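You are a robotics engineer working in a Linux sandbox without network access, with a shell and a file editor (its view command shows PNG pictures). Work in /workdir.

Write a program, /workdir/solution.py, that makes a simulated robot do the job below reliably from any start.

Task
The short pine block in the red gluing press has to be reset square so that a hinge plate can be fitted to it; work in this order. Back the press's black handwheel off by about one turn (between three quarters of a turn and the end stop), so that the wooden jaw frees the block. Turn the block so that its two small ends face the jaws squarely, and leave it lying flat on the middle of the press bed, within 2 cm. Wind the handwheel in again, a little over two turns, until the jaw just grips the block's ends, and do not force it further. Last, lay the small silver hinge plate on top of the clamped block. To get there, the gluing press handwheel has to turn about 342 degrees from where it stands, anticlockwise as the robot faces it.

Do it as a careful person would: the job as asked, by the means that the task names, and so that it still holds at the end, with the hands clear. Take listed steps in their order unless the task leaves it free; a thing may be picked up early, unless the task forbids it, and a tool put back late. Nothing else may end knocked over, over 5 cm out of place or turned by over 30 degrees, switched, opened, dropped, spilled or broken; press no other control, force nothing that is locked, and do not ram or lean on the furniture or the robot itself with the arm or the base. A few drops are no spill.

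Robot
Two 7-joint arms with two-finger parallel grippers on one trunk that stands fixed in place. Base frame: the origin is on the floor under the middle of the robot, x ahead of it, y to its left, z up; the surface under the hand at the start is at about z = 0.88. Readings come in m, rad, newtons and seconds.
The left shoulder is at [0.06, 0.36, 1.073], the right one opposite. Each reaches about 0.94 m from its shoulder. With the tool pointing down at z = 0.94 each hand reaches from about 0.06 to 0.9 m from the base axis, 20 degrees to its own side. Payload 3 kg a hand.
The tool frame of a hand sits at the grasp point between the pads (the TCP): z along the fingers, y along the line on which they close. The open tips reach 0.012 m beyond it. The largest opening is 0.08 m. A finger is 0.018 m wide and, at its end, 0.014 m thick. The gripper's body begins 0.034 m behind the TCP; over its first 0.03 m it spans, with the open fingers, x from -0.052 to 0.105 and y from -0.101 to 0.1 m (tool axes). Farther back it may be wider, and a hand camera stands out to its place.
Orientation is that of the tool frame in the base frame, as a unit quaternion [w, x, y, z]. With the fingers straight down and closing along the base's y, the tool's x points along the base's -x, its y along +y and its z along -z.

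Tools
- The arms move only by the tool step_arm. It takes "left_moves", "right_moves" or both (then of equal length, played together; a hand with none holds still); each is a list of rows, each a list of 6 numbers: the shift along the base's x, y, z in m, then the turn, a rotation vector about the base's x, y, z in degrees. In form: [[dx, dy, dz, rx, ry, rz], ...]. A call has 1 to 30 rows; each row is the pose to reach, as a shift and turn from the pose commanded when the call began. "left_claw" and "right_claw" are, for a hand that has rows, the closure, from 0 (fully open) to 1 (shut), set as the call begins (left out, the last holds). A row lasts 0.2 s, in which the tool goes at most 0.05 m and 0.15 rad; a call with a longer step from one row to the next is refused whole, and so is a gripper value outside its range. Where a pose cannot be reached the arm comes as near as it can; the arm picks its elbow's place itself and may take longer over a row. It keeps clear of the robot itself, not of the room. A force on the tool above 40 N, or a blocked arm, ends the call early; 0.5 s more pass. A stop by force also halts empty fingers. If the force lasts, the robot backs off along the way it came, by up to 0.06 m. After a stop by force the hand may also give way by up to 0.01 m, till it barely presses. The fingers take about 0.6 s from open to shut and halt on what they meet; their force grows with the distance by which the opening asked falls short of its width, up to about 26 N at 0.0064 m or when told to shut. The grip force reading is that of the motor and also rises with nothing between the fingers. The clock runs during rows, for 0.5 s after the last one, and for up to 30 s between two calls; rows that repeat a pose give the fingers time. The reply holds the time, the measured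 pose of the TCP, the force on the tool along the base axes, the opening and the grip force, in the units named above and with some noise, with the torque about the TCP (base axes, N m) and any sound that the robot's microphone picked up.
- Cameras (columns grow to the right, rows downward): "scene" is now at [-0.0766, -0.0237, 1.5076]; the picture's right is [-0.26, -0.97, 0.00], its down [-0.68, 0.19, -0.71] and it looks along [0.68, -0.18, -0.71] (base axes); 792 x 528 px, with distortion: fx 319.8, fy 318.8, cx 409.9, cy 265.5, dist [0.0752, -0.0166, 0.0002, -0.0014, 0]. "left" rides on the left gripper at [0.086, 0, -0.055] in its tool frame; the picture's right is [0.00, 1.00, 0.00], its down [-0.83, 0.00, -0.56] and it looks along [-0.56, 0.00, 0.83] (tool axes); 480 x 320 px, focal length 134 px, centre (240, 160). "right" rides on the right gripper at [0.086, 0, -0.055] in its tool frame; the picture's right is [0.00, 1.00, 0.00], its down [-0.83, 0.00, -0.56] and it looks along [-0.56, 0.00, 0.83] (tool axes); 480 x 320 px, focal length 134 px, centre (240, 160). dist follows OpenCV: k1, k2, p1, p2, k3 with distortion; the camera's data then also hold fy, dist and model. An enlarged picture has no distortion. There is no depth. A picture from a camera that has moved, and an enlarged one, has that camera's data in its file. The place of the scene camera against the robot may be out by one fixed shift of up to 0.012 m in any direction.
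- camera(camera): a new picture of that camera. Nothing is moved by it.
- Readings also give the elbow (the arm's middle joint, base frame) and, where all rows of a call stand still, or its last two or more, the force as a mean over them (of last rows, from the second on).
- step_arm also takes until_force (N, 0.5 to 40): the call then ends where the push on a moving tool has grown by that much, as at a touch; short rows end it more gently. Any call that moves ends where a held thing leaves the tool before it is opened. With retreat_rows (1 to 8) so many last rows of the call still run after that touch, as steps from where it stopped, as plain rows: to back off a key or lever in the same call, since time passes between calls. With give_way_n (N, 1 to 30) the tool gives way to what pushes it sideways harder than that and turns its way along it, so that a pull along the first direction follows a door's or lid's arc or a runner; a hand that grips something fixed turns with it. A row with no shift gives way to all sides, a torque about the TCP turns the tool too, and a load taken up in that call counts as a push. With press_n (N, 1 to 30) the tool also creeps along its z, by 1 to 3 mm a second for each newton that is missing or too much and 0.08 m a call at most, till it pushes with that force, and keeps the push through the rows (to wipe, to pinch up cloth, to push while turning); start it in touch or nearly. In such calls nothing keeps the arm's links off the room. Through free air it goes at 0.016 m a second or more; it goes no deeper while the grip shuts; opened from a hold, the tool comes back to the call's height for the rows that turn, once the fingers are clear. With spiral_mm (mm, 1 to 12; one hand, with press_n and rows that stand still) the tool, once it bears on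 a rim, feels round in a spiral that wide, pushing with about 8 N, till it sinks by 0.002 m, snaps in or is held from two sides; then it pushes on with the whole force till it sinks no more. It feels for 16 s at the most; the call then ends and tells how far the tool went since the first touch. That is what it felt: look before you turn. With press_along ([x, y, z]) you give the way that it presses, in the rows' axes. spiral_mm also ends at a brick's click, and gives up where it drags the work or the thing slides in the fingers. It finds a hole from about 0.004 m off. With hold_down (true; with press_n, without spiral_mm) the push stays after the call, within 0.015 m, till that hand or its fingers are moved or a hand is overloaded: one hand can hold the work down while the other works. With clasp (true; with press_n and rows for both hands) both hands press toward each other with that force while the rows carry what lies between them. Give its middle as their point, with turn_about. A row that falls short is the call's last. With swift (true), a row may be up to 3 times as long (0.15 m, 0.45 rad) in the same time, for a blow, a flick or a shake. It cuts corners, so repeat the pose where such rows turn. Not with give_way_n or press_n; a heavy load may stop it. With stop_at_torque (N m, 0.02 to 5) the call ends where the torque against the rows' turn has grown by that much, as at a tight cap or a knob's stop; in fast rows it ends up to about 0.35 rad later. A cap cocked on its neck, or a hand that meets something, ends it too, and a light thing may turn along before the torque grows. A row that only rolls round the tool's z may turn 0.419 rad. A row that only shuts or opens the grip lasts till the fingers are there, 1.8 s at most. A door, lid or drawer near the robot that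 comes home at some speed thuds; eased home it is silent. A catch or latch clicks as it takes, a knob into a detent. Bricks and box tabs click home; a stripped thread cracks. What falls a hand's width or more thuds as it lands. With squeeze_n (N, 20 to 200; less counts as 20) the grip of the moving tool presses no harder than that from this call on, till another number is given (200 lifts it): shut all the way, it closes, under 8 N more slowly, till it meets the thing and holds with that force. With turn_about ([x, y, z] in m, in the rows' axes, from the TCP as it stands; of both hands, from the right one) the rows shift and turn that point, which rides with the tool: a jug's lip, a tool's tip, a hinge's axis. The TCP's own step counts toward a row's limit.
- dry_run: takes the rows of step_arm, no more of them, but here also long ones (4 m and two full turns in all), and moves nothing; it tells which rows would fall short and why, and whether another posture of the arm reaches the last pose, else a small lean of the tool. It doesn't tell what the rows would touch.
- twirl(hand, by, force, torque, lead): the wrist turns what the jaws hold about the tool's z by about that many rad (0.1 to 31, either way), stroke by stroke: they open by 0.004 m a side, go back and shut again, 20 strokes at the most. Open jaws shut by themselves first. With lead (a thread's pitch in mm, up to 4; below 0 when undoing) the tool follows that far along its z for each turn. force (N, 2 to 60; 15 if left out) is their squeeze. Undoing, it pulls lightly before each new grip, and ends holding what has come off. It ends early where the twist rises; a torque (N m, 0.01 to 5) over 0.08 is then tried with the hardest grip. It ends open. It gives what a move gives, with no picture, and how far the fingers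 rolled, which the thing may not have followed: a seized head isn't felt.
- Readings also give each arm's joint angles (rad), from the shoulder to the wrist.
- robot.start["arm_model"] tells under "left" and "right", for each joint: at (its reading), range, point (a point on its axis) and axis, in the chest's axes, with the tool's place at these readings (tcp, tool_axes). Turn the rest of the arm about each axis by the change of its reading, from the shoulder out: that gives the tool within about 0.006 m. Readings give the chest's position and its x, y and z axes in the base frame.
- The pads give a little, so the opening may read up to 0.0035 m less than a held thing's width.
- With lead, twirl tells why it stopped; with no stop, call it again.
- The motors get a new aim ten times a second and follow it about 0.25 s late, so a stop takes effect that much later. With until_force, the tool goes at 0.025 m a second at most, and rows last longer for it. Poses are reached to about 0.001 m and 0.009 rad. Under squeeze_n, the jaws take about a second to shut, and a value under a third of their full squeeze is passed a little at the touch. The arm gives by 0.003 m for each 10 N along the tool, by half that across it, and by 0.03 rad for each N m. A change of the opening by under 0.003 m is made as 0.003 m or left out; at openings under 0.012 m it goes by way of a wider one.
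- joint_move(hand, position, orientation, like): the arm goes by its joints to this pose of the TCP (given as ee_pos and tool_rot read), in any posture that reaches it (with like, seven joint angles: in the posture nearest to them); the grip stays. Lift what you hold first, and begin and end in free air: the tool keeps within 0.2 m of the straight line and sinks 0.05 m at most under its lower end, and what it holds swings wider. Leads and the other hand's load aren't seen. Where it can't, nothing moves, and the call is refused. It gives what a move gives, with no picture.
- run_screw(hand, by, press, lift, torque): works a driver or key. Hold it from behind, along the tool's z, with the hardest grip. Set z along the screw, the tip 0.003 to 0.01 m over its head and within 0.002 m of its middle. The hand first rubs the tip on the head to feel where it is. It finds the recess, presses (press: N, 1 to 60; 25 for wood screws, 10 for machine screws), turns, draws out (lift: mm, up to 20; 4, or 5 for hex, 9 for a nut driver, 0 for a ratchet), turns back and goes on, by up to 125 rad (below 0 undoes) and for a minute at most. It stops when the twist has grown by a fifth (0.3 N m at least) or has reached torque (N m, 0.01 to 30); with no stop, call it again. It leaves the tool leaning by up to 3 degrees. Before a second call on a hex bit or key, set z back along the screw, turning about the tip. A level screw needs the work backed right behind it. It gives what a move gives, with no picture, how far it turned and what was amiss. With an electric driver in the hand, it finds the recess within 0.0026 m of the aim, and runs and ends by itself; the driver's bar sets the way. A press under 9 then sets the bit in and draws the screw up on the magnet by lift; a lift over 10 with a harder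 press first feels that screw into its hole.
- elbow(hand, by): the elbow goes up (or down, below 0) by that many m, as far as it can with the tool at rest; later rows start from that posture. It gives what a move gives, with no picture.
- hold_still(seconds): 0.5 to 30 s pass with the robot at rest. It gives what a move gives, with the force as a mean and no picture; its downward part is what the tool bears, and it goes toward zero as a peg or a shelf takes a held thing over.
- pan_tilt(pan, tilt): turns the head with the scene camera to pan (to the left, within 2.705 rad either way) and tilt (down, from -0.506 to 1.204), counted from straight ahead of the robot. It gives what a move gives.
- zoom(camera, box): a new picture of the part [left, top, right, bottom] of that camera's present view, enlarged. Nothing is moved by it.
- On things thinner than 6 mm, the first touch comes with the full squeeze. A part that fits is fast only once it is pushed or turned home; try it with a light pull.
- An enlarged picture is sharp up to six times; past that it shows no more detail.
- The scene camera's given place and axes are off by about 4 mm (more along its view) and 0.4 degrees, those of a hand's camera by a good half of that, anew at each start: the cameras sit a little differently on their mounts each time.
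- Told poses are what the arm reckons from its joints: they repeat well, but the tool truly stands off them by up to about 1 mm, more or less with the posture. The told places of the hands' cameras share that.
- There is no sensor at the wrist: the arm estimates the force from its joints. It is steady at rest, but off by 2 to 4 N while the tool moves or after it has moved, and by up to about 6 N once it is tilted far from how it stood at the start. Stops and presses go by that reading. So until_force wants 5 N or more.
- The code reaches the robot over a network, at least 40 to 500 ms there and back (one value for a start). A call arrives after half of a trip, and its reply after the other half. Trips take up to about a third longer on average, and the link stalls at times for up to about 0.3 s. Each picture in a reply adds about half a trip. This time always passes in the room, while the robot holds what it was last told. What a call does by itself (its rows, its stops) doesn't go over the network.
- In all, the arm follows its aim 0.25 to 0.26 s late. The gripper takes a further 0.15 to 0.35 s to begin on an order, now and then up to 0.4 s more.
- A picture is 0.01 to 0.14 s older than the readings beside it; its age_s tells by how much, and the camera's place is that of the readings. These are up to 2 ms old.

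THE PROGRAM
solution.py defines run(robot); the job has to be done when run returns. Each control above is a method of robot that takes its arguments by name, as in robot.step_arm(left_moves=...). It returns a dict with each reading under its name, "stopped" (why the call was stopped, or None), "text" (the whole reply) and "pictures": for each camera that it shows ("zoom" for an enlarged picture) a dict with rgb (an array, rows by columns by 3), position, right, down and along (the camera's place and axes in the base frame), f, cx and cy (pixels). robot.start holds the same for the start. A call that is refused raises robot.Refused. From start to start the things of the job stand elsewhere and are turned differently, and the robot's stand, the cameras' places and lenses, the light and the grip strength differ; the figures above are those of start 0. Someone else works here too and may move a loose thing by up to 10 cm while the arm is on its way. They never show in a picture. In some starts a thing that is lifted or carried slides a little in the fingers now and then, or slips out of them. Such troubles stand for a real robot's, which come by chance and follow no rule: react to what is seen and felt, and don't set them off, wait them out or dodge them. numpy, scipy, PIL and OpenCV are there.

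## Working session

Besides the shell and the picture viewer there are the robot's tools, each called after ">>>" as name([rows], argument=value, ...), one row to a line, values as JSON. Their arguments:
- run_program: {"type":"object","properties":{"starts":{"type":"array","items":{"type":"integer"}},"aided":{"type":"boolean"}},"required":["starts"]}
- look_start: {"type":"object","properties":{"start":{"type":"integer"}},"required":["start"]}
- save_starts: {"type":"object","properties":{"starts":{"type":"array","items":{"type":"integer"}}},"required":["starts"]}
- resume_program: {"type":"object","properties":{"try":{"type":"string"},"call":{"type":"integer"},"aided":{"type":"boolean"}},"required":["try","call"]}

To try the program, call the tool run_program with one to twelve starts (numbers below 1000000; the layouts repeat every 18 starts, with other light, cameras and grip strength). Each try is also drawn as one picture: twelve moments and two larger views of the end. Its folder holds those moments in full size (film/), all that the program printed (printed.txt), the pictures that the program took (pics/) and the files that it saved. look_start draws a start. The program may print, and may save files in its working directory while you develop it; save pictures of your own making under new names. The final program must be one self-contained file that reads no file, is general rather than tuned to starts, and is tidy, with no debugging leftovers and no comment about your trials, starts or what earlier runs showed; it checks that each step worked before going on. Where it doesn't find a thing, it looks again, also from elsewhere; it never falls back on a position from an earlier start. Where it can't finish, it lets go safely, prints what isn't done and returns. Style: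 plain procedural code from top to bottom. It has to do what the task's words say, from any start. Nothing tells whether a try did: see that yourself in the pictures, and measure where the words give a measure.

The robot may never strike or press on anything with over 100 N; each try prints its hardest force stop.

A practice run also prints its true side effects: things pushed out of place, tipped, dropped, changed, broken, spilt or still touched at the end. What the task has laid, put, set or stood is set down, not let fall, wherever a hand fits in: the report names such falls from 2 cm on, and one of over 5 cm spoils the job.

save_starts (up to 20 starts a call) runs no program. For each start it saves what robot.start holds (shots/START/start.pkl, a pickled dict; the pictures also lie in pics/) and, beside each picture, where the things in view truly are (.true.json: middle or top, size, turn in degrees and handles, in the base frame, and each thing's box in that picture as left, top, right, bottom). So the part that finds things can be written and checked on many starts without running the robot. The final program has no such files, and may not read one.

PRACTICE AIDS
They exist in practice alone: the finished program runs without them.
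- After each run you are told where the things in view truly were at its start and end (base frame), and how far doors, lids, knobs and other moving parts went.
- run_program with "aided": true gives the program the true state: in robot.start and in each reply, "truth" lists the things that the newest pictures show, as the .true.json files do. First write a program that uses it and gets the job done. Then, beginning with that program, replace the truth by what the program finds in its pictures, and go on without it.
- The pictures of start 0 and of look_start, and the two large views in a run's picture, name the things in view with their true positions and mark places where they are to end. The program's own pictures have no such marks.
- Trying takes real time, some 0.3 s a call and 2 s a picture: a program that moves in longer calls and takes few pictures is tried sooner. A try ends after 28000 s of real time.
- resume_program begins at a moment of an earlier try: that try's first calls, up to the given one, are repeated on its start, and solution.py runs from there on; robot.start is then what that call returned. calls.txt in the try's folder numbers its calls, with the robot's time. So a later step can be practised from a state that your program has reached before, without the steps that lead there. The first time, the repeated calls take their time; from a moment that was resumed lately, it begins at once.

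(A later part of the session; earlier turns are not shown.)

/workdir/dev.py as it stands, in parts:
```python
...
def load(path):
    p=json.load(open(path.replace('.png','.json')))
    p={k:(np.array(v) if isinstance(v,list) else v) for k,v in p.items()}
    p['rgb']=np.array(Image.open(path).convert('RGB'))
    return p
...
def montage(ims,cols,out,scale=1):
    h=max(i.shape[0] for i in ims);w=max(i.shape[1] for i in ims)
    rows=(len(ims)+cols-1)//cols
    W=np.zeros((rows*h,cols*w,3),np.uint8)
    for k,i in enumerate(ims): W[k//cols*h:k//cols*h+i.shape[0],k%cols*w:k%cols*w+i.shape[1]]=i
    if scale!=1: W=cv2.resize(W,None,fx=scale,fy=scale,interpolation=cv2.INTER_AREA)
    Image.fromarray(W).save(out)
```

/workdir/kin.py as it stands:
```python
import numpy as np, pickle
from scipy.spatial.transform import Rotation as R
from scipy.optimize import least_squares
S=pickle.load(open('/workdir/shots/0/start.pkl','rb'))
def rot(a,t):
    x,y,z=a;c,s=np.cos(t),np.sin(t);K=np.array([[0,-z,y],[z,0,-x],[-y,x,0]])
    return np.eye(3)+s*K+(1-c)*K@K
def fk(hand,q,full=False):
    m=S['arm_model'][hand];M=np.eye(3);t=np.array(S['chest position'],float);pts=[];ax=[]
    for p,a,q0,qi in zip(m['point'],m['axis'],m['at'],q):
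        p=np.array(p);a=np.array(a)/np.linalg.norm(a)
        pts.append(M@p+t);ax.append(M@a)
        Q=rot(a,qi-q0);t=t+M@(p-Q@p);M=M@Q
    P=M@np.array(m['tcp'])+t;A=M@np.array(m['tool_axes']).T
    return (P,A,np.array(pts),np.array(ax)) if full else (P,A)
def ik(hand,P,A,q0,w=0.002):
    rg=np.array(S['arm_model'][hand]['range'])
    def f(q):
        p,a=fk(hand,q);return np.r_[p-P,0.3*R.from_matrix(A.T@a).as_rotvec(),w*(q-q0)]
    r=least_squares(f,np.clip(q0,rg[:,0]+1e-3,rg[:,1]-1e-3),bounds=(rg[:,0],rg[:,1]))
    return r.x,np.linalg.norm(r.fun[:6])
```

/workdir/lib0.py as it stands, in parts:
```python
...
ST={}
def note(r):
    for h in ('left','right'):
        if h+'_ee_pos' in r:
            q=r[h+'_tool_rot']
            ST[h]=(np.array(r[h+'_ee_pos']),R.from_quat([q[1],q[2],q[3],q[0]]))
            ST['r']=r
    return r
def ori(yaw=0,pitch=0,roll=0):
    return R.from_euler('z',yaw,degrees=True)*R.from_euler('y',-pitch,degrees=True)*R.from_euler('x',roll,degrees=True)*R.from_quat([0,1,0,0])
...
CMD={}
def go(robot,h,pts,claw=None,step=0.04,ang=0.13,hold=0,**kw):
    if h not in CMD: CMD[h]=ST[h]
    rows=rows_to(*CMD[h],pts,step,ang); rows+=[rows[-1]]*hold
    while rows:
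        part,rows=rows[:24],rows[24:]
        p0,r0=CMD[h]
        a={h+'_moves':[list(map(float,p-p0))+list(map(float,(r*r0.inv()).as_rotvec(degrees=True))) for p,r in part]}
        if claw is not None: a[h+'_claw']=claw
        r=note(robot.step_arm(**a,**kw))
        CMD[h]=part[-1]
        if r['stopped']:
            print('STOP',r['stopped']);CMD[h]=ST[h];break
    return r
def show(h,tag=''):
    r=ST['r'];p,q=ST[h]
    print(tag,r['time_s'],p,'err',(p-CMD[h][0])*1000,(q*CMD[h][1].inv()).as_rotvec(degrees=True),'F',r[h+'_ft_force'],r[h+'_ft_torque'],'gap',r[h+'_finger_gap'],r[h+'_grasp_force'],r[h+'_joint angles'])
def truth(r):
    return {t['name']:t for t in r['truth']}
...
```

>>> run_program(starts=[0], aided=true)

```text
start 0: the program ran to its end; ended at 22 s after 18 calls; force stops 2, the hardest at 40 N; side effects: clamp wheel is still touched; picture: runs/004_start0/film.png
truly, at the start (base frame, m): gluing press handwheel middle [0.278, -0.107, 0.952], turned to 432.0 degrees (shut 0.0, open 1080.0); pine offcut middle [0.568, -0.055, 0.916], turned 26.0 degrees; gluing press bed top [0.563, -0.1, 0.9], turned -90.0 degrees; hinge plate middle [0.56, 0.034, 0.885], turned -105.0 degrees; compressor gauge needle middle [0.732, 0.149, 1.131], turned to -0.0 degrees (shut 0.0, open 270.0); compressor switch middle [0.748, 0.05, 1.08], turned to -7.0 degrees (shut -7.0, open 7.0); compressor regulator middle [0.74, 0.005, 1.13], turned to -0.0 degrees (shut 0.0, open 180.0); back right screw middle [0.59, 0.239, 0.967], turned to 1800.0 degrees (shut 0.0, open 1800.0); compressor drain valve middle [0.715, 0.153, 0.935], turned to -0.0 degrees (shut 0.0, open 90.0); compressor relief pull middle [0.712, -0.07, 1.01], slid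 to -0.0 (shut 0.0, open 0.008); thick packers drawer middle [0.845, 0.033, 1.226], slid to -0.0 (shut 0.0, open 0.13); glue pot switch middle [0.596, -0.518, 0.906], turned to -7.0 degrees (shut -7.0, open 7.0); coach screws drawer middle [0.845, 0.033, 1.307], slid to 0.0 (shut 0.0, open 0.13); compressor fan middle [0.825, -0.096, 1.12], turned to 0.0 degrees (shut 0.0, open 360.0); cork sanding block middle [0.507, 0.15, 0.896], turned 8.0 degrees; steel knobs drawer middle [0.845, 0.305, 1.226], slid to 0.0 (shut 0.0, open 0.13)
truly, at the end (base frame, m): gluing press handwheel middle [0.278, -0.093, 0.948], turned to 253.1 degrees (shut 0.0, open 1080.0); pine offcut middle [0.568, -0.055, 0.916], turned 26.0 degrees; gluing press bed top [0.563, -0.1, 0.9], turned -90.0 degrees; hinge plate middle [0.56, 0.034, 0.885], turned -105.0 degrees; glue pot switch middle [0.596, -0.518, 0.906], turned to -7.0 degrees (shut -7.0, open 7.0); gluing press jaw middle [0.498, -0.1, 0.922], slid to 0.007 (shut 0.0, open 0.03); glue brush middle [0.408, -0.562, 0.887], turned 80.0 degrees; cork sanding block middle [0.507, 0.15, 0.896], turned 8.0 degrees; air clamp ram middle [0.45, -0.79, 0.968], slid to -0.0 (shut 0.0, open 0.045); glue pot cord middle [0.855, -0.331, 0.916]
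truly, parts that move: gluing press handwheel turns from 0 (shut) to 1080 (open) degrees: 432 at the start, 253.1 to 432 on the way, 253.1 at the end; compressor gauge needle turns from 0 (shut) to 270 (open) degrees: -0 at the start, -0 to -0 on the way, -0 at the end; compressor switch turns from -7 (shut) to 7 (open) degrees: -7 at the start, -7 to -7 on the way, -7 at the end; compressor regulator turns from 0 (shut) to 180 (open) degrees: -0 at the start, -0 to -0 on the way, -0 at the end; back right screw turns from 0 (shut) to 1800 (open) degrees: 1800 at the start, 1800 to 1800 on the way, 1800 at the end; compressor drain valve turns from 0 (shut) to 90 (open) degrees: -0 at the start, -0 to -0 on the way, -0 at the end; compressor relief pull slides from 0 (shut) to 8 (open) mm: -0 at the start, -0 to -0 on the way, -0 at the end; thick packers drawer slides from 0 (shut) to 130 (open) mm: -0 at the start, -0 to -0 on the way, -0 at the end
-0.0025  0.0942] [ 0.2118 -0.178   0.0877] F [-1.2, -2.3, 4.0] [0.5, 0.35, 0.33] gap 0.0207 26.1 [-0.356, -0.529, 1.74, 2.363, -0.461, 0.618, 1.81]
62 10.3 [ 0.2299 -0.1414  0.9686] err [-0.1    -1.6674 -2.5262] [-0.3614 -0.0282 -0.0257] F [2.6, -10.4, -8.0] [0.08, 0.5, 0.14] gap 0.0204 25.9 [-0.316, -0.562, 1.698, 2.379, -0.398, 0.595, 1.766]
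    426.9
42 11.4 [ 0.2301 -0.1341  0.9834] err [ 0.1    -3.9891 -0.0415] [-0.6169 -0.0282 -0.0075] F [2.5, -14.6, -1.5] [-0.04, 0.17, 0.05] gap 0.0219 25.9 [-0.234, -0.543, 1.613, 2.4, -0.41, 0.613, 1.756]
    409.3
22 12.5 [ 0.23   -0.1235  0.9954] err [-0.     -6.6427  3.6767] [-0.8721 -0.134   0.0106] F [3.4, -20.8, 8.2] [0.01, 0.2, 0.28] gap 0.0213 26.6 [-0.141, -0.536, 1.518, 2.433, -0.415, 0.621, 1.744]
    391.7
2 13.7 [ 0.2299 -0.11    1.0015] err [-0.1    -8.4295  6.5274] [-1.8074  0.0776 -0.1284] F [6.6, -23.6, 15.5] [-0.33, 0.37, 0.33] gap 0.021 26.4 [-0.049, -0.541, 1.424, 2.484, -0.412, 0.602, 1.738]
    373.2
-18 14.9 [ 0.2295 -0.0885  0.998 ] err [-0.5    -2.4058  5.2025] [-0.3614 -0.0282 -0.0257] F [-0.3, -8.4, 17.1] [0.16, 0.21, 0.4] gap 0.0213 25.9 [0.026, -0.557, 1.358, 2.541, -0.408, 0.604, 1.721]
    345.1
-38 16.1 [ 0.2295 -0.0778  0.9918] err [-0.5    -5.5048  6.3395] [-1.4465  0.1836 -0.1028] F [3.5, -15.5, 16.1] [-0.31, 0.31, 0.32] gap 0.021 25.9 [0.059, -0.572, 1.328, 2.59, -0.405, 0.56, 1.733]
    330.5
STOP stopped in row 2 (left hand): the force on the tool passed its limit at 40 N (the readings are from after the stop); the commanded pose is now the measured one
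-58 17.3 [ 0.2295 -0.0686  0.9836] err [0. 0. 0.] [0. 0. 0.] F [-0.3, -1.7, -1.6] [0.43, 0.33, 0.27] gap 0.0219 26.1 [0.063, -0.579, 1.33, 2.616, -0.407, 0.548, 1.74]
    315.7
STOP stopped in row 2 (left hand): the force on the tool passed its limit at 40 N (the readings are from after the stop); the commanded pose is now the measured one
-78 18.6 [ 0.2298 -0.0584  0.9654] err [0. 0. 0.] [0. 0. 0.] F [-0.9, -2.0, 2.3] [0.49, 0.26, 0.23] gap 0.0204 25.9 [0.033, -0.588, 1.372, 2.653, -0.415, 0.504, 1.77]
    292.0
-98 19.7 [ 0.23   -0.055   0.9474] err [-0.      0.4379  3.6628] [-0.829  -0.178  -0.0953] F [-2.5, 0.9, 12.9] [0.09, 0.29, 0.16] gap 0.0219 26.1 [-0.035, -0.634, 1.459, 2.672, -0.354, 0.442, 1.759]
    272.3
-118 20.9 [ 0.2297 -0.0569  0.929 ] err [-0.3     3.3674  0.1262] [-0.1498 -0.178   0.062 ] F [-3.8, 10.4, 6.2] [0.04, 0.1, -0.02] gap 0.021 26.3 [-0.115, -0.672, 1.56, 2.665, -0.286, 0.407, 1.737]
    253.1
253.1
```

```bash
cd /workdir; cat lib0.py > solution.py; cat >> solution.py <<'EOF'
def ang(robot):
    t=truth(robot.camera(camera='scene'))
    return t.get('gluing press handwheel',{}).get('now')
def quat(r):
    x,y,z,w=r.as_quat();return [w,x,y,z]
def run(robot):
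    note(robot.start)
    pv=np.array(truth(robot.start)['gluing press handwheel']['pivot'])
    def H(a,x=-0.06): 
        a=np.radians(a); return pv+[x,-0.045*np.sin(a),0.045*np.cos(a)]
    def O(c): return R.from_euler('x',c,degrees=True)*R.from_matrix(np.stack([[0,0,1.],[0,-1,0],[1,0,0]],1))
    go(robot,'right',[([0.5,-0.45,1.15],ori(0,0))])
    go(robot,'left',[([0.35,0.15,1.2],ori(0,0))]);show('left')
    p=pv+[-0.06,0.06,0.16]
    r=note(robot.joint_move(hand='left',position=list(p),orientation=quat(O(0)),like=[1.0,0.4,0.6,2.4,-1.6,1.7,-0.4]));print(r['text'])
    CMD['left']=(p,O(0))
    go(robot,'left',[(pv+[-0.1,0.0,0.1],O(0))]);show('left')
    robot.camera(camera='scene')
    go(robot,'left',[(H(0,-0.1),O(0))],claw=0.6);show('left')
    robot.camera(camera='left')
    for a in range(-30,-181,-30):
        go(robot,'left',[(H(a+b,-0.1),O(a+b)) for b in (20,10,0)]);show('left',a)
    robot.camera(camera='scene')
    go(robot,'left',[(H(-180,-0.1),O(c)) for c in (-90,0)]);show('left')
    for a in range(-210,-361,-30):
        go(robot,'left',[(H(a+b,-0.1),O(a+b+180)) for b in (20,10,0)]);show('left',a)
        if a==-270: robot.camera(camera='scene')
    go(robot,'left',[(H(0,-0.1),O(c)) for c in (-90,0)]);show('left')
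    for a in range(30,151,30):
        go(robot,'left',[(H(a+b,-0.1),O(a+b)) for b in (-20,-10,0)]);show('left',a)
EOF
```

```text
(no output)
```

>>> run_program(starts=[13,15], aided=true)

```text
start 13: the program ran to its end; ended at 52 s after 30 calls; force stops 0; side effects: none; picture: runs/005_start13/film.png
truly, at the start (base frame, m): gluing press handwheel middle [0.228, -0.107, 0.952], turned to 432.0 degrees (shut 0.0, open 1080.0); pine offcut middle [0.518, -0.055, 0.916], turned 26.0 degrees; gluing press bed top [0.513, -0.1, 0.9], turned -90.0 degrees; hinge plate middle [0.631, 0.099, 0.885], turned -128.0 degrees; compressor switch middle [0.698, 0.05, 1.08], turned to -7.0 degrees (shut -7.0, open 7.0); compressor regulator middle [0.69, 0.005, 1.13], turned to -0.0 degrees (shut 0.0, open 180.0); back right screw middle [0.54, 0.239, 0.967], turned to 1800.0 degrees (shut 0.0, open 1800.0); compressor drain valve middle [0.665, 0.153, 0.935], turned to -0.0 degrees (shut 0.0, open 90.0); compressor relief pull middle [0.662, -0.07, 1.01], slid to -0.0 (shut 0.0, open 0.008); thick packers drawer middle [0.795, 0.033, 1.226], slid to -0.0 (shut 0.0, open 0.13); brown plugs drawer middle [0.795, 0.169, 1.307], slid to 0.0 (shut 0.0, open 0.13); compressor fan middle [0.775, -0.096, 1.12], turned to 0.0 degrees (shut 0.0, open 360.0); coach screws drawer middle [0.795, 0.033, 1.307], slid to 0.0 (shut 0.0, open 0.13); carpenter pencil middle [0.78, 0.099, 0.884], turned 70.0 degrees; cork sanding block middle [0.372, 0.15, 0.896], turned 8.0 degrees; gluing press jaw middle [0.453, -0.1, 0.922], slid to 0.012 (shut 0.0, open 0.03)
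truly, at the end (base frame, m): gluing press handwheel middle [0.228, -0.107, 0.952], turned to 432.0 degrees (shut 0.0, open 1080.0); pine offcut middle [0.518, -0.055, 0.916], turned 26.0 degrees; gluing press bed top [0.513, -0.1, 0.9], turned -90.0 degrees; hinge plate middle [0.631, 0.099, 0.885], turned -128.0 degrees; glue pot switch middle [0.546, -0.518, 0.906], turned to -7.0 degrees (shut -7.0, open 7.0); glue brush middle [0.358, -0.562, 0.887], turned 80.0 degrees; gluing press jaw middle [0.453, -0.1, 0.922], slid to 0.012 (shut 0.0, open 0.03); cork sanding block middle [0.372, 0.15, 0.896], turned 8.0 degrees; air clamp ram middle [0.4, -0.79, 0.968], slid to -0.0 (shut 0.0, open 0.045); glue pot cord middle [0.805, -0.331, 0.916]; glue pot plug middle [0.863, -0.27, 1.059], turned -90.0 degrees; compressor relief pull middle [0.662, -0.07, 1.01], slid to -0.0 (shut 0.0, open 0.008); battery charger middle [0.6, -0.8, 0.902], turned -90.0 degrees; compressor fan middle [0.775, -0.096, 1.12], turned to 0.0 degrees (shut 0.0, open 360.0)
truly, parts that move: gluing press handwheel turns from 0 (shut) to 1080 (open) degrees: 432 at the start, 432 to 432 on the way, 432 at the end; compressor switch turns from -7 (shut) to 7 (open) degrees: -7 at the start, -7 to -7 on the way, -7 at the end; compressor regulator turns from 0 (shut) to 180 (open) degrees: -0 at the start, -0 to -0 on the way, -0 at the end; back right screw turns from 0 (shut) to 1800 (open) degrees: 1800 at the start, 1800 to 1800 on the way, 1800 at the end; compressor drain valve turns from 0 (shut) to 90 (open) degrees: -0 at the start, -0 to -0 on the way, -0 at the end; compressor relief pull slides from 0 (shut) to 8 (open) mm: -0 at the start, -0 to -0 on the way, -0 at the end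; thick packers drawer slides from 0 (shut) to 130 (open) mm: -0 at the start, -0 to -0 on the way, -0 at the end; brown plugs drawer slides from 0 (shut) to 130 (open) mm: 0 at the start, 0 to 0 on the way, 0 at the end
-0.1081  0.9303] err [ 0.  -8.1 25.3] [34.7177  0.1645  0.    ] F [-0.8, 1.2, 1.6] [0.34, 0.12, -0.04] gap 0.0324 0.1 [2.077, 0.461, -0.206, 2.246, -1.241, 1.627, -1.054]
-210 29.6 [ 0.1304 -0.1304  0.9368] err [ 0.4    -7.9    25.7711] [34.2961  0.1433  0.2171] F [-1.6, 0.6, 1.8] [0.25, 0.24, 0.1] gap 0.0324 0.1 [2.105, 0.49, -0.253, 2.182, -1.237, 1.614, -0.571]
-240 31.6 [ 0.1297 -0.1474  0.9532] err [-0.3    -8.4289 25.7   ] [34.7578  0.0411  0.0713] F [0.1, 1.1, 0.9] [0.22, 0.1, -0.09] gap 0.0324 0.0 [2.108, 0.483, -0.267, 2.142, -1.25, 1.62, -0.101]
-270 33.5 [ 0.1303 -0.153   0.9719] err [ 0.3 -8.  21.9] [38.791  -0.1168  0.    ] F [-0.2, 0.3, 1.2] [0.21, 0.14, -0.04] gap 0.0324 0.0 [2.147, 0.457, -0.312, 2.136, -1.251, 1.62, 0.314]
-300 34.7 [ 0.1304 -0.153   0.9719] err [  0.4    -14.0289  -0.6   ] [68.899  -0.2353  0.063 ] F [0.1, 0.2, 1.3] [0.2, 0.15, -0.03] gap 0.0324 0.0 [2.147, 0.457, -0.312, 2.136, -1.251, 1.62, 0.312]
-330 35.6 [ 0.1303 -0.1532  0.9729] err [  0.3    -30.7    -16.0711] [98.4284 -0.1602  0.2427] F [-0.3, 0.1, 1.4] [0.19, 0.2, -0.02] gap 0.0324 0.1 [2.147, 0.456, -0.312, 2.136, -1.253, 1.621, 0.319]
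-360 37.6 [ 0.1294 -0.1302  0.9789] err [ -0.6 -30.2 -16.1] [98.2609 -0.0919  0.2758] F [-1.3, 0.4, 1.4] [0.16, 0.16, 0.04] gap 0.0324 0.0 [2.168, 0.396, -0.312, 2.211, -1.248, 1.637, 0.866]
 44.2 [ 0.1298 -0.13    0.9782] err [ -0.2 -30.  -16.8] [98.4897 -0.092  -0.092 ] F [0.4, 0.4, 0.5] [0.22, 0.11, -0.07] gap 0.0324 0.1 [2.044, 0.38, -0.183, 2.213, -1.279, 1.67, -2.267]
30 46.1 [ 0.1299 -0.1515  0.9729] err [ -0.1    -29.     -16.0711] [96.7248  0.1294  0.2242] F [-1.1, 2.1, 1.4] [0.19, 0.25, -0.21] gap 0.0324 0.1 [2.039, 0.442, -0.194, 2.136, -1.278, 1.663, -2.78]
60 47.0 [ 0.1298 -0.1515  0.9731] err [ -0.2    -12.5289   0.6   ] [66.5436  0.0199  0.3086] F [-1.3, 2.2, 1.7] [0.2, 0.29, -0.22] gap 0.0324 0.0 [2.039, 0.44, -0.194, 2.136, -1.278, 1.663, -2.779]
90 47.9 [ 0.1298 -0.1515  0.9731] err [-0.2 -6.5 23.1] [37.0148  0.1749  0.1749] F [-1.1, 2.4, 1.3] [0.26, 0.15, -0.15] gap 0.0324 0.1 [2.039, 0.44, -0.194, 2.136, -1.278, 1.662, -2.787]
120 49.8 [ 0.1303 -0.1452  0.9501] err [ 0.3    -6.2289 22.6   ] [36.665   0.0714 -0.0412] F [-0.4, -0.2, 3.1] [0.22, 0.24, 0.19] gap 0.0324 0.2 [1.997, 0.476, -0.148, 2.145, -1.281, 1.66, -3.259]
150 51.8 [ 0.1303 -0.1316  0.9355] err [ 0.3    -9.1    24.4711] [32.9168 -0.     -0.    ] F [-1.6, 0.7, 1.2] [0.11, 0.15, 0.04] gap 0.0324 0.0 [1.581, 0.504, 0.3, 2.166, -1.389, 1.824, -3.639]

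start 15: the program ran to its end; ended at 57 s after 30 calls; force stops 0; side effects: none; picture: runs/005_start15/film.png
truly, at the start (base frame, m): gluing press handwheel middle [0.278, -0.157, 0.952], turned to 432.0 degrees (shut 0.0, open 1080.0); pine offcut middle [0.568, -0.105, 0.916], turned 26.0 degrees; gluing press bed top [0.563, -0.15, 0.9], turned -90.0 degrees; hinge plate middle [0.651, -0.025, 0.885], turned 18.0 degrees; compressor switch middle [0.748, 0.0, 1.08], turned to -7.0 degrees (shut -7.0, open 7.0); compressor regulator middle [0.74, -0.045, 1.13], turned to -0.0 degrees (shut 0.0, open 180.0); back right screw middle [0.59, 0.189, 0.967], turned to 1800.0 degrees (shut 0.0, open 1800.0); compressor relief pull middle [0.712, -0.12, 1.01], slid to -0.0 (shut 0.0, open 0.008); front right screw middle [0.47, 0.189, 0.982], turned to 0.0 degrees (shut 0.0, open 1800.0); compressor drain valve middle [0.715, 0.103, 0.935], turned to -0.0 degrees (shut 0.0, open 90.0); front right screw thread middle [0.47, 0.189, 0.962], slid to 0.0 (shut 0.0, open 0.015); gluing press jaw middle [0.503, -0.15, 0.922], slid to 0.012 (shut 0.0, open 0.03); cork sanding block middle [0.39, 0.024, 0.896], turned 8.0 degrees; glue pot switch middle [0.596, -0.568, 0.906], turned to -7.0 degrees (shut -7.0, open 7.0); glue brush middle [0.408, -0.612, 0.887], turned 80.0 degrees; carpenter pencil middle [0.83, 0.049, 0.884], turned 70.0 degrees
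truly, at the end (base frame, m): gluing press handwheel middle [0.278, -0.157, 0.952], turned to 432.0 degrees (shut 0.0, open 1080.0); pine offcut middle [0.568, -0.105, 0.916], turned 26.0 degrees; gluing press bed top [0.563, -0.15, 0.9], turned -90.0 degrees; hinge plate middle [0.651, -0.025, 0.885], turned 18.0 degrees; cork sanding block middle [0.39, 0.024, 0.896], turned 8.0 degrees; glue pot switch middle [0.596, -0.568, 0.906], turned to -7.0 degrees (shut -7.0, open 7.0); gluing press jaw middle [0.503, -0.15, 0.922], slid to 0.012 (shut 0.0, open 0.03); glue brush middle [0.408, -0.612, 0.887], turned 80.0 degrees; compressor relief pull middle [0.712, -0.12, 1.01], slid to -0.0 (shut 0.0, open 0.008); glue pot cord middle [0.855, -0.381, 0.916]; air clamp ram middle [0.45, -0.84, 0.968], slid to -0.0 (shut 0.0, open 0.045); glue pot plug middle [0.913, -0.32, 1.059], turned -90.0 degrees
truly, parts that move: gluing press handwheel turns from 0 (shut) to 1080 (open) degrees: 432 at the start, 432 to 432 on the way, 432 at the end; compressor switch turns from -7 (shut) to 7 (open) degrees: -7 at the start, -7 to -7 on the way, -7 at the end; compressor regulator turns from 0 (shut) to 180 (open) degrees: -0 at the start, -0 to -0 on the way, -0 at the end; back right screw turns from 0 (shut) to 1800 (open) degrees: 1800 at the start, 1800 to 1800 on the way, 1800 at the end; compressor relief pull slides from 0 (shut) to 8 (open) mm: -0 at the start, -0 to -0 on the way, -0 at the end; front right screw turns from 0 (shut) to 1800 (open) degrees: 0 at the start, 0 to 0 on the way, 0 at the end; compressor drain valve turns from 0 (shut) to 90 (open) degrees: -0 at the start, -0 to -0 on the way, -0 at the end; front right screw thread slides from 0 (shut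) to 15 (open) mm: 0 at the start, 0 to 0 on the way, 0 at the end
758, 2.07]
 29.2 [ 0.2016 -0.1181  0.9369] err [21.6 31.9 31.9] [ 0.081  -0.1621 -0.2431] F [-0.5, -1.6, -1.3] [0.31, -0.12, 0.44] gap 0.0319 0.1 [0.62, 0.937, 1.169, 2.293, -1.953, 2.339, -0.518]
-210 31.1 [ 0.2013 -0.1405  0.9426] err [21.3    32.     31.5711] [0.0015 0.1985 0.1146] F [-1.3, 1.0, -0.2] [0.4, -0.17, 0.19] gap 0.0319 0.1 [0.623, 0.995, 1.19, 2.231, -2.021, 2.367, -0.065]
-240 33.0 [ 0.2008 -0.157   0.9589] err [20.8    31.9711 31.4   ] [-0.163   0.1808 -0.0109] F [0.7, -0.4, 0.6] [0.33, -0.02, 0.33] gap 0.0319 0.2 [0.599, 1.058, 1.248, 2.199, -2.117, 2.419, 0.368]
-270 34.9 [ 0.2014 -0.1632  0.9814] err [21.4 31.8 31.4] [-0.1146  0.     -0.1146] F [-0.8, -0.4, -0.4] [0.18, -0.14, 0.26] gap 0.0319 0.1 [0.552, 1.117, 1.325, 2.206, -2.218, 2.482, 0.796]
-300 37.0 [ 0.2011 -0.1572  1.0042] err [21.1    31.7711 31.7   ] [-0.0178 -0.0297 -0.1107] F [-0.8, -0.6, -0.5] [0.33, -0.18, 0.39] gap 0.0319 0.0 [0.492, 1.189, 1.41, 2.253, -2.327, 2.56, 1.216]
-330 38.9 [ 0.2012 -0.1408  1.0204] err [21.2    31.7    31.4289] [-0.1789 -0.0363 -0.1775] F [-0.8, -1.9, -1.5] [0.31, -0.17, 0.57] gap 0.0319 0.1 [0.428, 1.276, 1.48, 2.332, -2.454, 2.649, 1.639]
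-360 40.8 [ 0.2011 -0.1178  1.0269] err [21.1 32.2 31.9] [-0.081  0.    -0.081] F [0.8, -3.1, 0.6] [0.2, 0.0, 0.63] gap 0.0319 0.0 [0.368, 1.384, 1.517, 2.428, -2.62, 2.742, 2.044]
 47.4 [ 0.2013 -0.1186  1.0266] err [21.3 31.4 31.6] [-0.     -0.      0.1621] F [-0.3, 0.5, 0.5] [0.26, -0.01, 0.24] gap 0.0319 0.1 [0.456, 0.819, 1.4, 2.339, -1.911, 2.337, -0.672]
30 49.2 [ 0.2007 -0.1409  1.0208] err [20.7    31.6    31.8289] [-0.0015  0.1146  0.1985] F [0.5, 0.8, 1.0] [0.27, 0.15, 0.32] gap 0.0319 0.1 [0.546, 0.773, 1.304, 2.262, -1.89, 2.269, -1.196]
60 51.1 [ 0.2006 -0.1576  1.0046] err [20.6    31.3711 32.1   ] [ 0.2036 -0.1107  0.0297] F [0.4, 0.5, 2.7] [0.24, 0.28, 0.24] gap 0.0319 0.1 [0.639, 0.773, 1.203, 2.199, -1.89, 2.232, -1.71]
90 53.0 [ 0.2015 -0.163   0.9819] err [21.5 32.  31.9] [ 0.     -0.1146  0.1146] F [1.8, -1.2, 0.4] [0.36, 0.01, 0.29] gap 0.0319 0.0 [0.709, 0.789, 1.117, 2.168, -1.885, 2.208, -2.196]
120 54.9 [ 0.2013 -0.1573  0.9591] err [21.3    31.6711 31.6   ] [-0.0929 -0.1404  0.081 ] F [0.4, -1.2, 1.1] [0.33, 0.02, 0.43] gap 0.0319 0.1 [0.756, 0.794, 1.052, 2.171, -1.862, 2.187, -2.663]
150 56.8 [ 0.2011 -0.1404  0.9423] err [21.1    32.1    31.2711] [ 0.1006  0.0573 -0.0992] F [-0.6, -1.6, 1.6] [0.31, 0.06, 0.52] gap 0.0319 0.1 [0.78, 0.766, 1.005, 2.213, -1.817, 2.154, -3.128]
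```

```bash
cd /workdir; grep -v '^\(right\|chest\|head\|left_f\|left_g\)' runs/005_start13/printed.txt | head -18 | cut -c1-200;  grep -v '^\(right\|chest\|head\|left_f\|left_g\)' runs/005_start15/printed.txt | head -18| cut -c1-200; python3 -c "
from dev import *
ims=[]
for s in (13,15):
    ims+=[load(f)['rgb'] for f in sorted(glob.glob(f'runs/005_start{s}/pics/*scene.png'))[1:]]
montage(ims,3,'v/z.png',0.75)"
```

```text
 3.5 [0.3501 0.1499 1.1995] err [ 0.1 -0.1 -0.5] [ 0.     -0.2292  0.    ] F [0.2, -0.2, 1.0] [0.09, 0.11, 0.09] gap 0.08 0.0 [0.4, -0.651, 0.169, 2.342, 0.101, 1.44, 0.522]
time_s: 6.4
left_ee_pos: [0.1693, -0.0402, 1.1101]
left_tool_rot: [-0.001, 0.707, 0.001, 0.707]
left_joint angles: [1.389, -0.176, 0.447, 2.546, -1.328, 1.695, -0.75]
left_elbow: [0.0278, 0.3361, 1.3971]
 7.7 [ 0.1297 -0.1     1.05  ] err [-0.3  0.   0. ] [ 0.      0.     -0.1621] F [-0.1, 0.2, 2.1] [0.24, 0.23, 0.16] gap 0.08 0.1 [1.412, 0.171, 0.497, 2.325, -1.353, 1.836, -0.62]
 9.6 [ 0.13   -0.0995  0.9953] err [0.  0.5 0.3] [ 0.      0.     -0.1621] F [-1.2, -0.6, 2.1] [0.25, 0.2, 0.2] gap 0.0324 0.0 [1.421, 0.309, 0.487, 2.309, -1.37, 1.85, -0.504]
-30 11.8 [ 0.1297 -0.0773  0.989 ] err [-0.3     0.2     0.0289] [ 0.0797 -0.1775 -0.0363] F [-1.2, -0.8, 1.6] [0.21, 0.15, 0.19] gap 0.0324 0.2 [1.429, 0.281, 0.489, 2.37, -1.34, 1.845, 0.056]
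-60 13.7 [ 0.1302 -0.0633  0.9758] err [ 0.2    -2.2711  3.3   ] [ 5.2754  0.2808 -0.1621] F [-0.5, -0.3, 2.0] [0.16, 0.07, 0.02] gap 0.0324 0.1 [1.436, 0.283, 0.485, 2.409, -1.326, 1.831, 0.529]
-90 14.6 [ 0.1302 -0.0633  0.9759] err [ 0.2 -8.3 25.9] [34.7319 -0.0582 -0.1745] F [-0.3, 0.1, 1.5] [0.3, 0.08, 0.07] gap 0.0324 0.2 [1.438, 0.284, 0.485, 2.407, -1.326, 1.833, 0.538]
-120 16.5 [ 0.13   -0.0691  0.953 ] err [ 0.     -8.0711 25.5   ] [34.7003 -0.2248  0.0602] F [1.0, 0.8, 3.0] [0.15, 0.28, 0.05] gap 0.0324 0.1 [1.494, 0.358, 0.421, 2.37, -1.335, 1.834, 1.1]
-150 18.5 [ 0.13   -0.0852  0.9362] err [ 0.     -7.7    25.1711] [34.4575  0.      0.    ] F [-0.7, 1.0, 3.1] [0.22, 0.43, -0.05] gap 0.0324 0.0 [1.511, 0.429, 0.393, 2.309, -1.356, 1.836, 1.637]
-180 20.8 [ 0.1305 -0.1081  0.9305] err [ 0.5 -8.1 25.5] [34.4856  0.     -0.0823] F [0.0, 0.9, 0.6] [0.18, 0.04, -0.06] gap 0.0324 0.1 [2.258, 0.483, -0.394, 2.253, -1.194, 1.555, 2.07]
 27.8 [ 0.13   -0.1081  0.9303] err [ 0.  -8.1 25.3] [34.7177  0.1645  0.    ] F [-0.8, 1.2, 1.6] [0.34, 0.12, -0.04] gap 0.0324 0.1 [2.077, 0.461, -0.206, 2.246, -1.241, 1.627, -1.054]
-210 29.6 [ 0.1304 -0.1304  0.9368] err [ 0.4    -7.9    25.7711] [34.2961  0.1433  0.2171] F [-1.6, 0.6, 1.8] [0.25, 0.24, 0.1] gap 0.0324 0.1 [2.105, 0.49, -0.253, 2.182, -1.237, 1.614, -0.571]
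-240 31.6 [ 0.1297 -0.1474  0.9532] err [-0.3    -8.4289 25.7   ] [34.7578  0.0411  0.0713] F [0.1, 1.1, 0.9] [0.22, 0.1, -0.09] gap 0.0324 0.0 [2.108, 0.483, -0.267, 2.142, -1.25, 1.62, -0.101]
-270 33.5 [ 0.1303 -0.153   0.9719] err [ 0.3 -8.  21.9] [38.791  -0.1168  0.    ] F [-0.2, 0.3, 1.2] [0.21, 0.14, -0.04] gap 0.0324 0.0 [2.147, 0.457, -0.312, 2.136, -1.251, 1.62, 0.314]
 2.9 [0.3492 0.1505 1.199 ] err [-0.8  0.5 -1. ] [-0.1146 -0.2292  0.    ] F [0.7, -0.6, -0.6] [0.16, -0.06, 0.17] gap 0.0801 0.2 [0.501, -0.646, 0.094, 2.347, 0.058, 1.435, 0.567]
time_s: 6.0
left_ee_pos: [0.2195, -0.0906, 1.1098]
left_tool_rot: [0.001, 0.707, -0.001, 0.707]
left_joint angles: [1.229, -0.056, 0.457, 2.426, -1.473, 1.632, -0.764]
left_elbow: [0.045, 0.2948, 1.393]
 7.0 [ 0.2015 -0.1181  1.0818] err [21.5 31.9 31.8] [0. 0. 0.] F [-0.5, -0.8, 1.4] [0.44, 0.11, 0.42] gap 0.0801 0.0 [1.25, 0.098, 0.485, 2.33, -1.478, 1.714, -0.712]
 8.9 [ 0.2008 -0.1179  1.0262] err [20.8 32.1 31.2] [-0.081  0.     0.081] F [-2.0, -0.3, 1.2] [0.28, 0.06, 0.35] gap 0.0319 0.1 [1.321, 0.225, 0.417, 2.323, -1.492, 1.737, -0.595]
-30 11.1 [ 0.2013 -0.0963  1.0209] err [21.3    31.2    31.9289] [-0.1761 -0.1203 -0.1356] F [0.4, -1.1, 1.6] [0.27, 0.03, 0.42] gap 0.0319 0.1 [1.314, 0.183, 0.426, 2.395, -1.478, 1.723, -0.042]
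-60 13.0 [ 0.2006 -0.0791  1.0035] err [20.6    31.9289 31.    ] [-0.0523 -0.0701  0.0405] F [-1.3, -0.8, 0.6] [0.33, -0.16, 0.39] gap 0.0319 0.0 [1.314, 0.194, 0.431, 2.436, -1.466, 1.724, 0.534]
-90 14.8 [ 0.2012 -0.0733  0.9817] err [21.2 31.7 31.7] [-0.     -0.1146 -0.1146] F [-0.9, -1.2, 0.7] [0.39, 0.04, 0.4] gap 0.0319 0.1 [1.318, 0.243, 0.428, 2.443, -1.473, 1.735, 1.11]
-120 16.7 [ 0.2013 -0.0795  0.9585] err [21.3    31.5289 31.    ] [-0.1285 -0.2213  0.0593] F [1.8, -0.5, 1.2] [0.37, 0.04, 0.35] gap 0.0319 0.1 [1.325, 0.323, 0.415, 2.407, -1.489, 1.752, 1.676]
-150 20.5 [ 0.201  -0.0958  0.943 ] err [21.     31.7    31.9711] [-0.1006  0.0153  0.2557] F [0.7, 0.4, -0.2] [0.27, -0.14, 0.32] gap 0.0319 0.1 [0.422, 1.325, 1.347, 2.417, -2.375, 2.681, 1.871]
-180 22.4 [ 0.2014 -0.1181  0.9371] err [21.4 31.9 32.1] [-0.     -0.      0.1621] F [-0.6, 1.4, 0.4] [0.33, 0.12, 0.17] gap 0.0319 0.0 [0.403, 1.548, 1.333, 2.381, -2.831, 2.758, 2.07]
 29.2 [ 0.2016 -0.1181  0.9369] err [21.6 31.9 31.9] [ 0.081  -0.1621 -0.2431] F [-0.5, -1.6, -1.3] [0.31, -0.12, 0.44] gap 0.0319 0.1 [0.62, 0.937, 1.169, 2.293, -1.953, 2.339, -0.518]
-210 31.1 [ 0.2013 -0.1405  0.9426] err [21.3    32.     31.5711] [0.0015 0.1985 0.1146] F [-1.3, 1.0, -0.2] [0.4, -0.17, 0.19] gap 0.0319 0.1 [0.623, 0.995, 1.19, 2.231, -2.021, 2.367, -0.065]
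-240 33.0 [ 0.2008 -0.157   0.9589] err [20.8    31.9711 31.4   ] [-0.163   0.1808 -0.0109] F [0.7, -0.4, 0.6] [0.33, -0.02, 0.33] gap 0.0319 0.2 [0.599, 1.058, 1.248, 2.199, -2.117, 2.419, 0.368]
-270 34.9 [ 0.2014 -0.1632  0.9814] err [21.4 31.8 31.4] [-0.1146  0.     -0.1146] F [-0.8, -0.4, -0.4] [0.18, -0.14, 0.26] gap 0.0319 0.1 [0.552, 1.117, 1.325, 2.206, -2.218, 2.482, 0.796]
```

View /workdir/v/z.png

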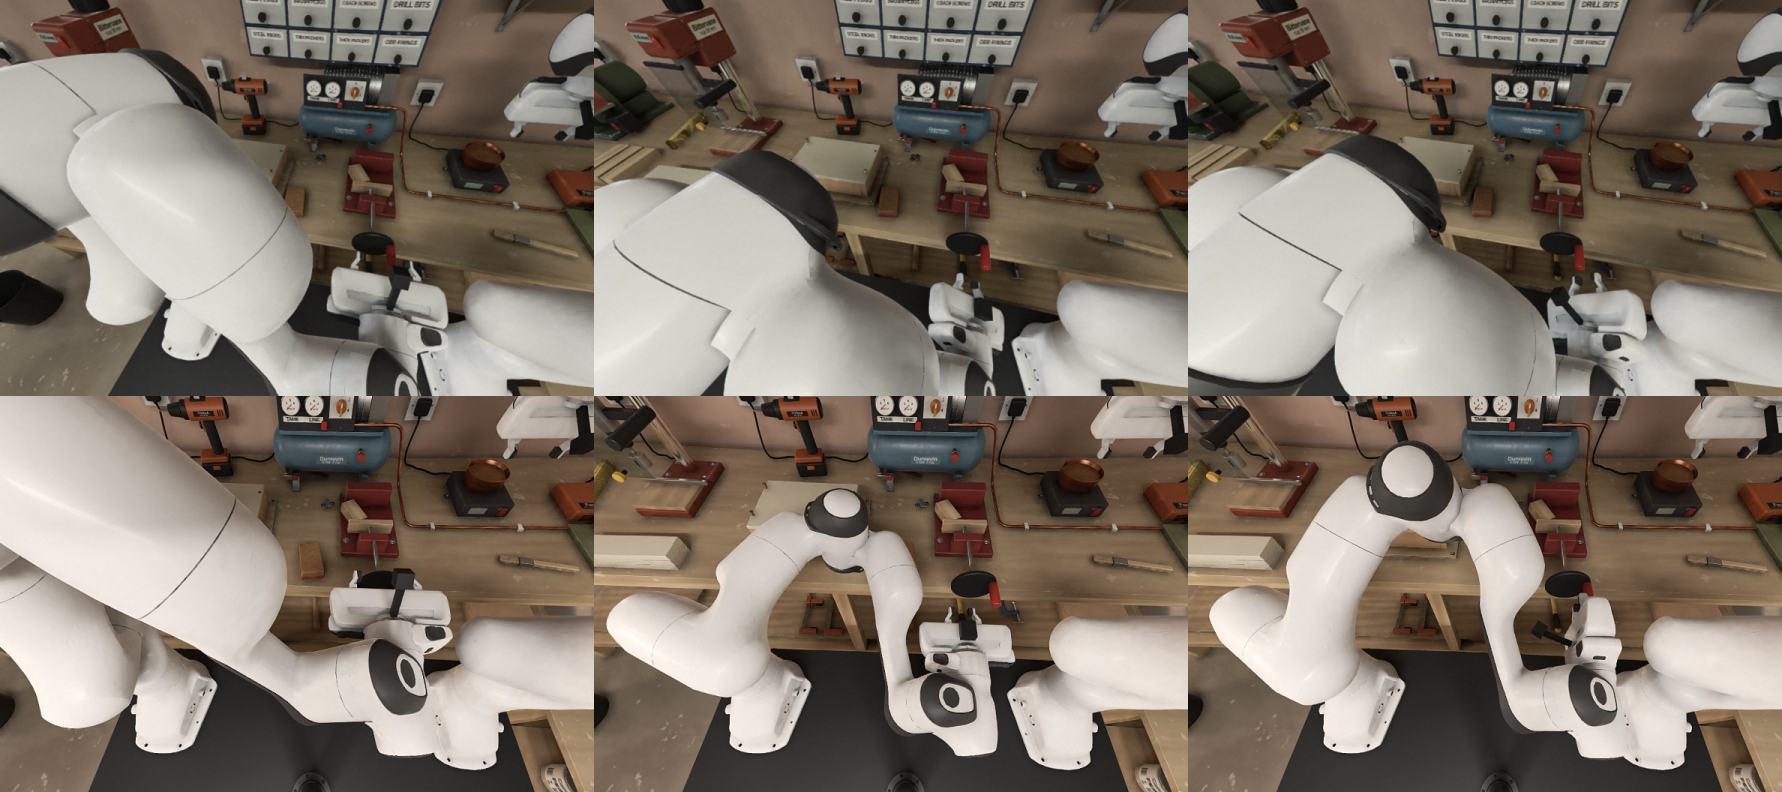

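```bash
cd /workdir
python3 - <<'EOF'
s=open('/workdir/lib0.py').read()
s=s.replace("""        CMD[h]=part[-1]
""","""        CMD[h]=part[-1]
        extra=[k for k in r if k not in robot.start and 'allow' not in k]
        if extra: print('EXTRA',{k:r[k] for k in extra})
        if any('short' in k for k in extra): CMD[h]=ST[h];break
""")
s+='''
def quat(r):
    x,y,z,w=r.as_quat();return [w,x,y,z]
def O(c): return R.from_euler('x',c,degrees=True)*R.from_matrix(np.stack([[0,0,1.],[0,-1,0],[1,0,0]],1))
def jm(robot,h,p,o,like):
    r=note(robot.joint_move(hand=h,position=list(map(float,p)),orientation=quat(o),like=like));CMD[h]=(np.array(p),o);return r
'''
open('/workdir/lib0.py','w').write(s)
EOF
python3 -c "
from kin import *
np.set_printoptions(precision=3,suppress=True,linewidth=200)
for q in ([-1.57,0.1,1.3,1.9,0,1.3,0],[1.57,-0.1,-1.8,1.9,0,1.3,0]):
    P,A,pts,_=fk('right',q,True);print(P,A[:,2],pts[3])
    q2,e=ik('right',np.array([0.48,-0.45,1.17]),np.diag([-1.,1,-1]),np.array(q));print(q2,e)
"
cat lib0.py > solution.py; cat >> solution.py <<'EOF'
def run(robot):
    note(robot.start)
    pv=np.array(truth(robot.start)['gluing press handwheel']['pivot'])
    def H(a,x=-0.06): 
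        a=np.radians(a); return pv+[x,-0.045*np.sin(a),0.045*np.cos(a)]
    jm(robot,'right',[0.48,-0.45,1.17],ori(0,0),[-1.57,0.1,1.4,2.2,0,1.3,0]);show('right')
    go(robot,'left',[([0.35,0.15,1.2],ori(0,0))])
    p=pv+[-0.06,0.06,0.16]
    jm(robot,'left',p,O(0),[1.0,0.4,0.6,2.4,-1.6,1.7,-0.4])
    X=-0.09
    go(robot,'left',[(H(0,X),O(0))],claw=0.6);show('left')
    def dry(pts,tag):
        p0,r0=CMD['left']
        r=robot.dry_run(left_moves=[list(map(float,p-p0))+list(map(float,(r*r0.inv()).as_rotvec(degrees=True))) for p,r in pts])
        print(tag,r['text'])
    for X in (-0.06,-0.09):
        dry([(H(a,X),O(a)) for a in range(0,-131,-10)],'out ccw')
        dry([(H(a,X),O(a)) for a in range(0,131,10)],'out cw')
        dry([(H(a+180,X),O(a)) for a in range(0,-131,-10)],'in ccw')
        dry([(H(a+180,X),O(a)) for a in range(0,131,10)],'in cw')
        dry([(H(60,X),O(a)) for a in range(0,61,10)]+[(H(60,X),O(a)) for a in range(60,-121,-10)],'reset60')
        dry([(H(-120,X),O(a)) for a in range(0,61,10)]+[(H(-120,X),O(a)) for a in range(60,-121,-10)],'reset240')
    show('right')
    robot.camera(camera='scene')
EOF
```

```text
[ 0.589 -0.511  1.116] [-0.056  0.115 -0.992] [ 0.14  -0.413  1.385]
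[-1.119 -0.586  0.728  2.224  0.383  1.392 -0.552] 3.233623769569387e-05
[ 0.594 -0.49   1.118] [-0.057  0.113 -0.992] [ 0.14  -0.41   1.385]
[ 2.015  0.59  -2.408  2.223  0.388  1.394 -0.556] 3.283735802818736e-05
```

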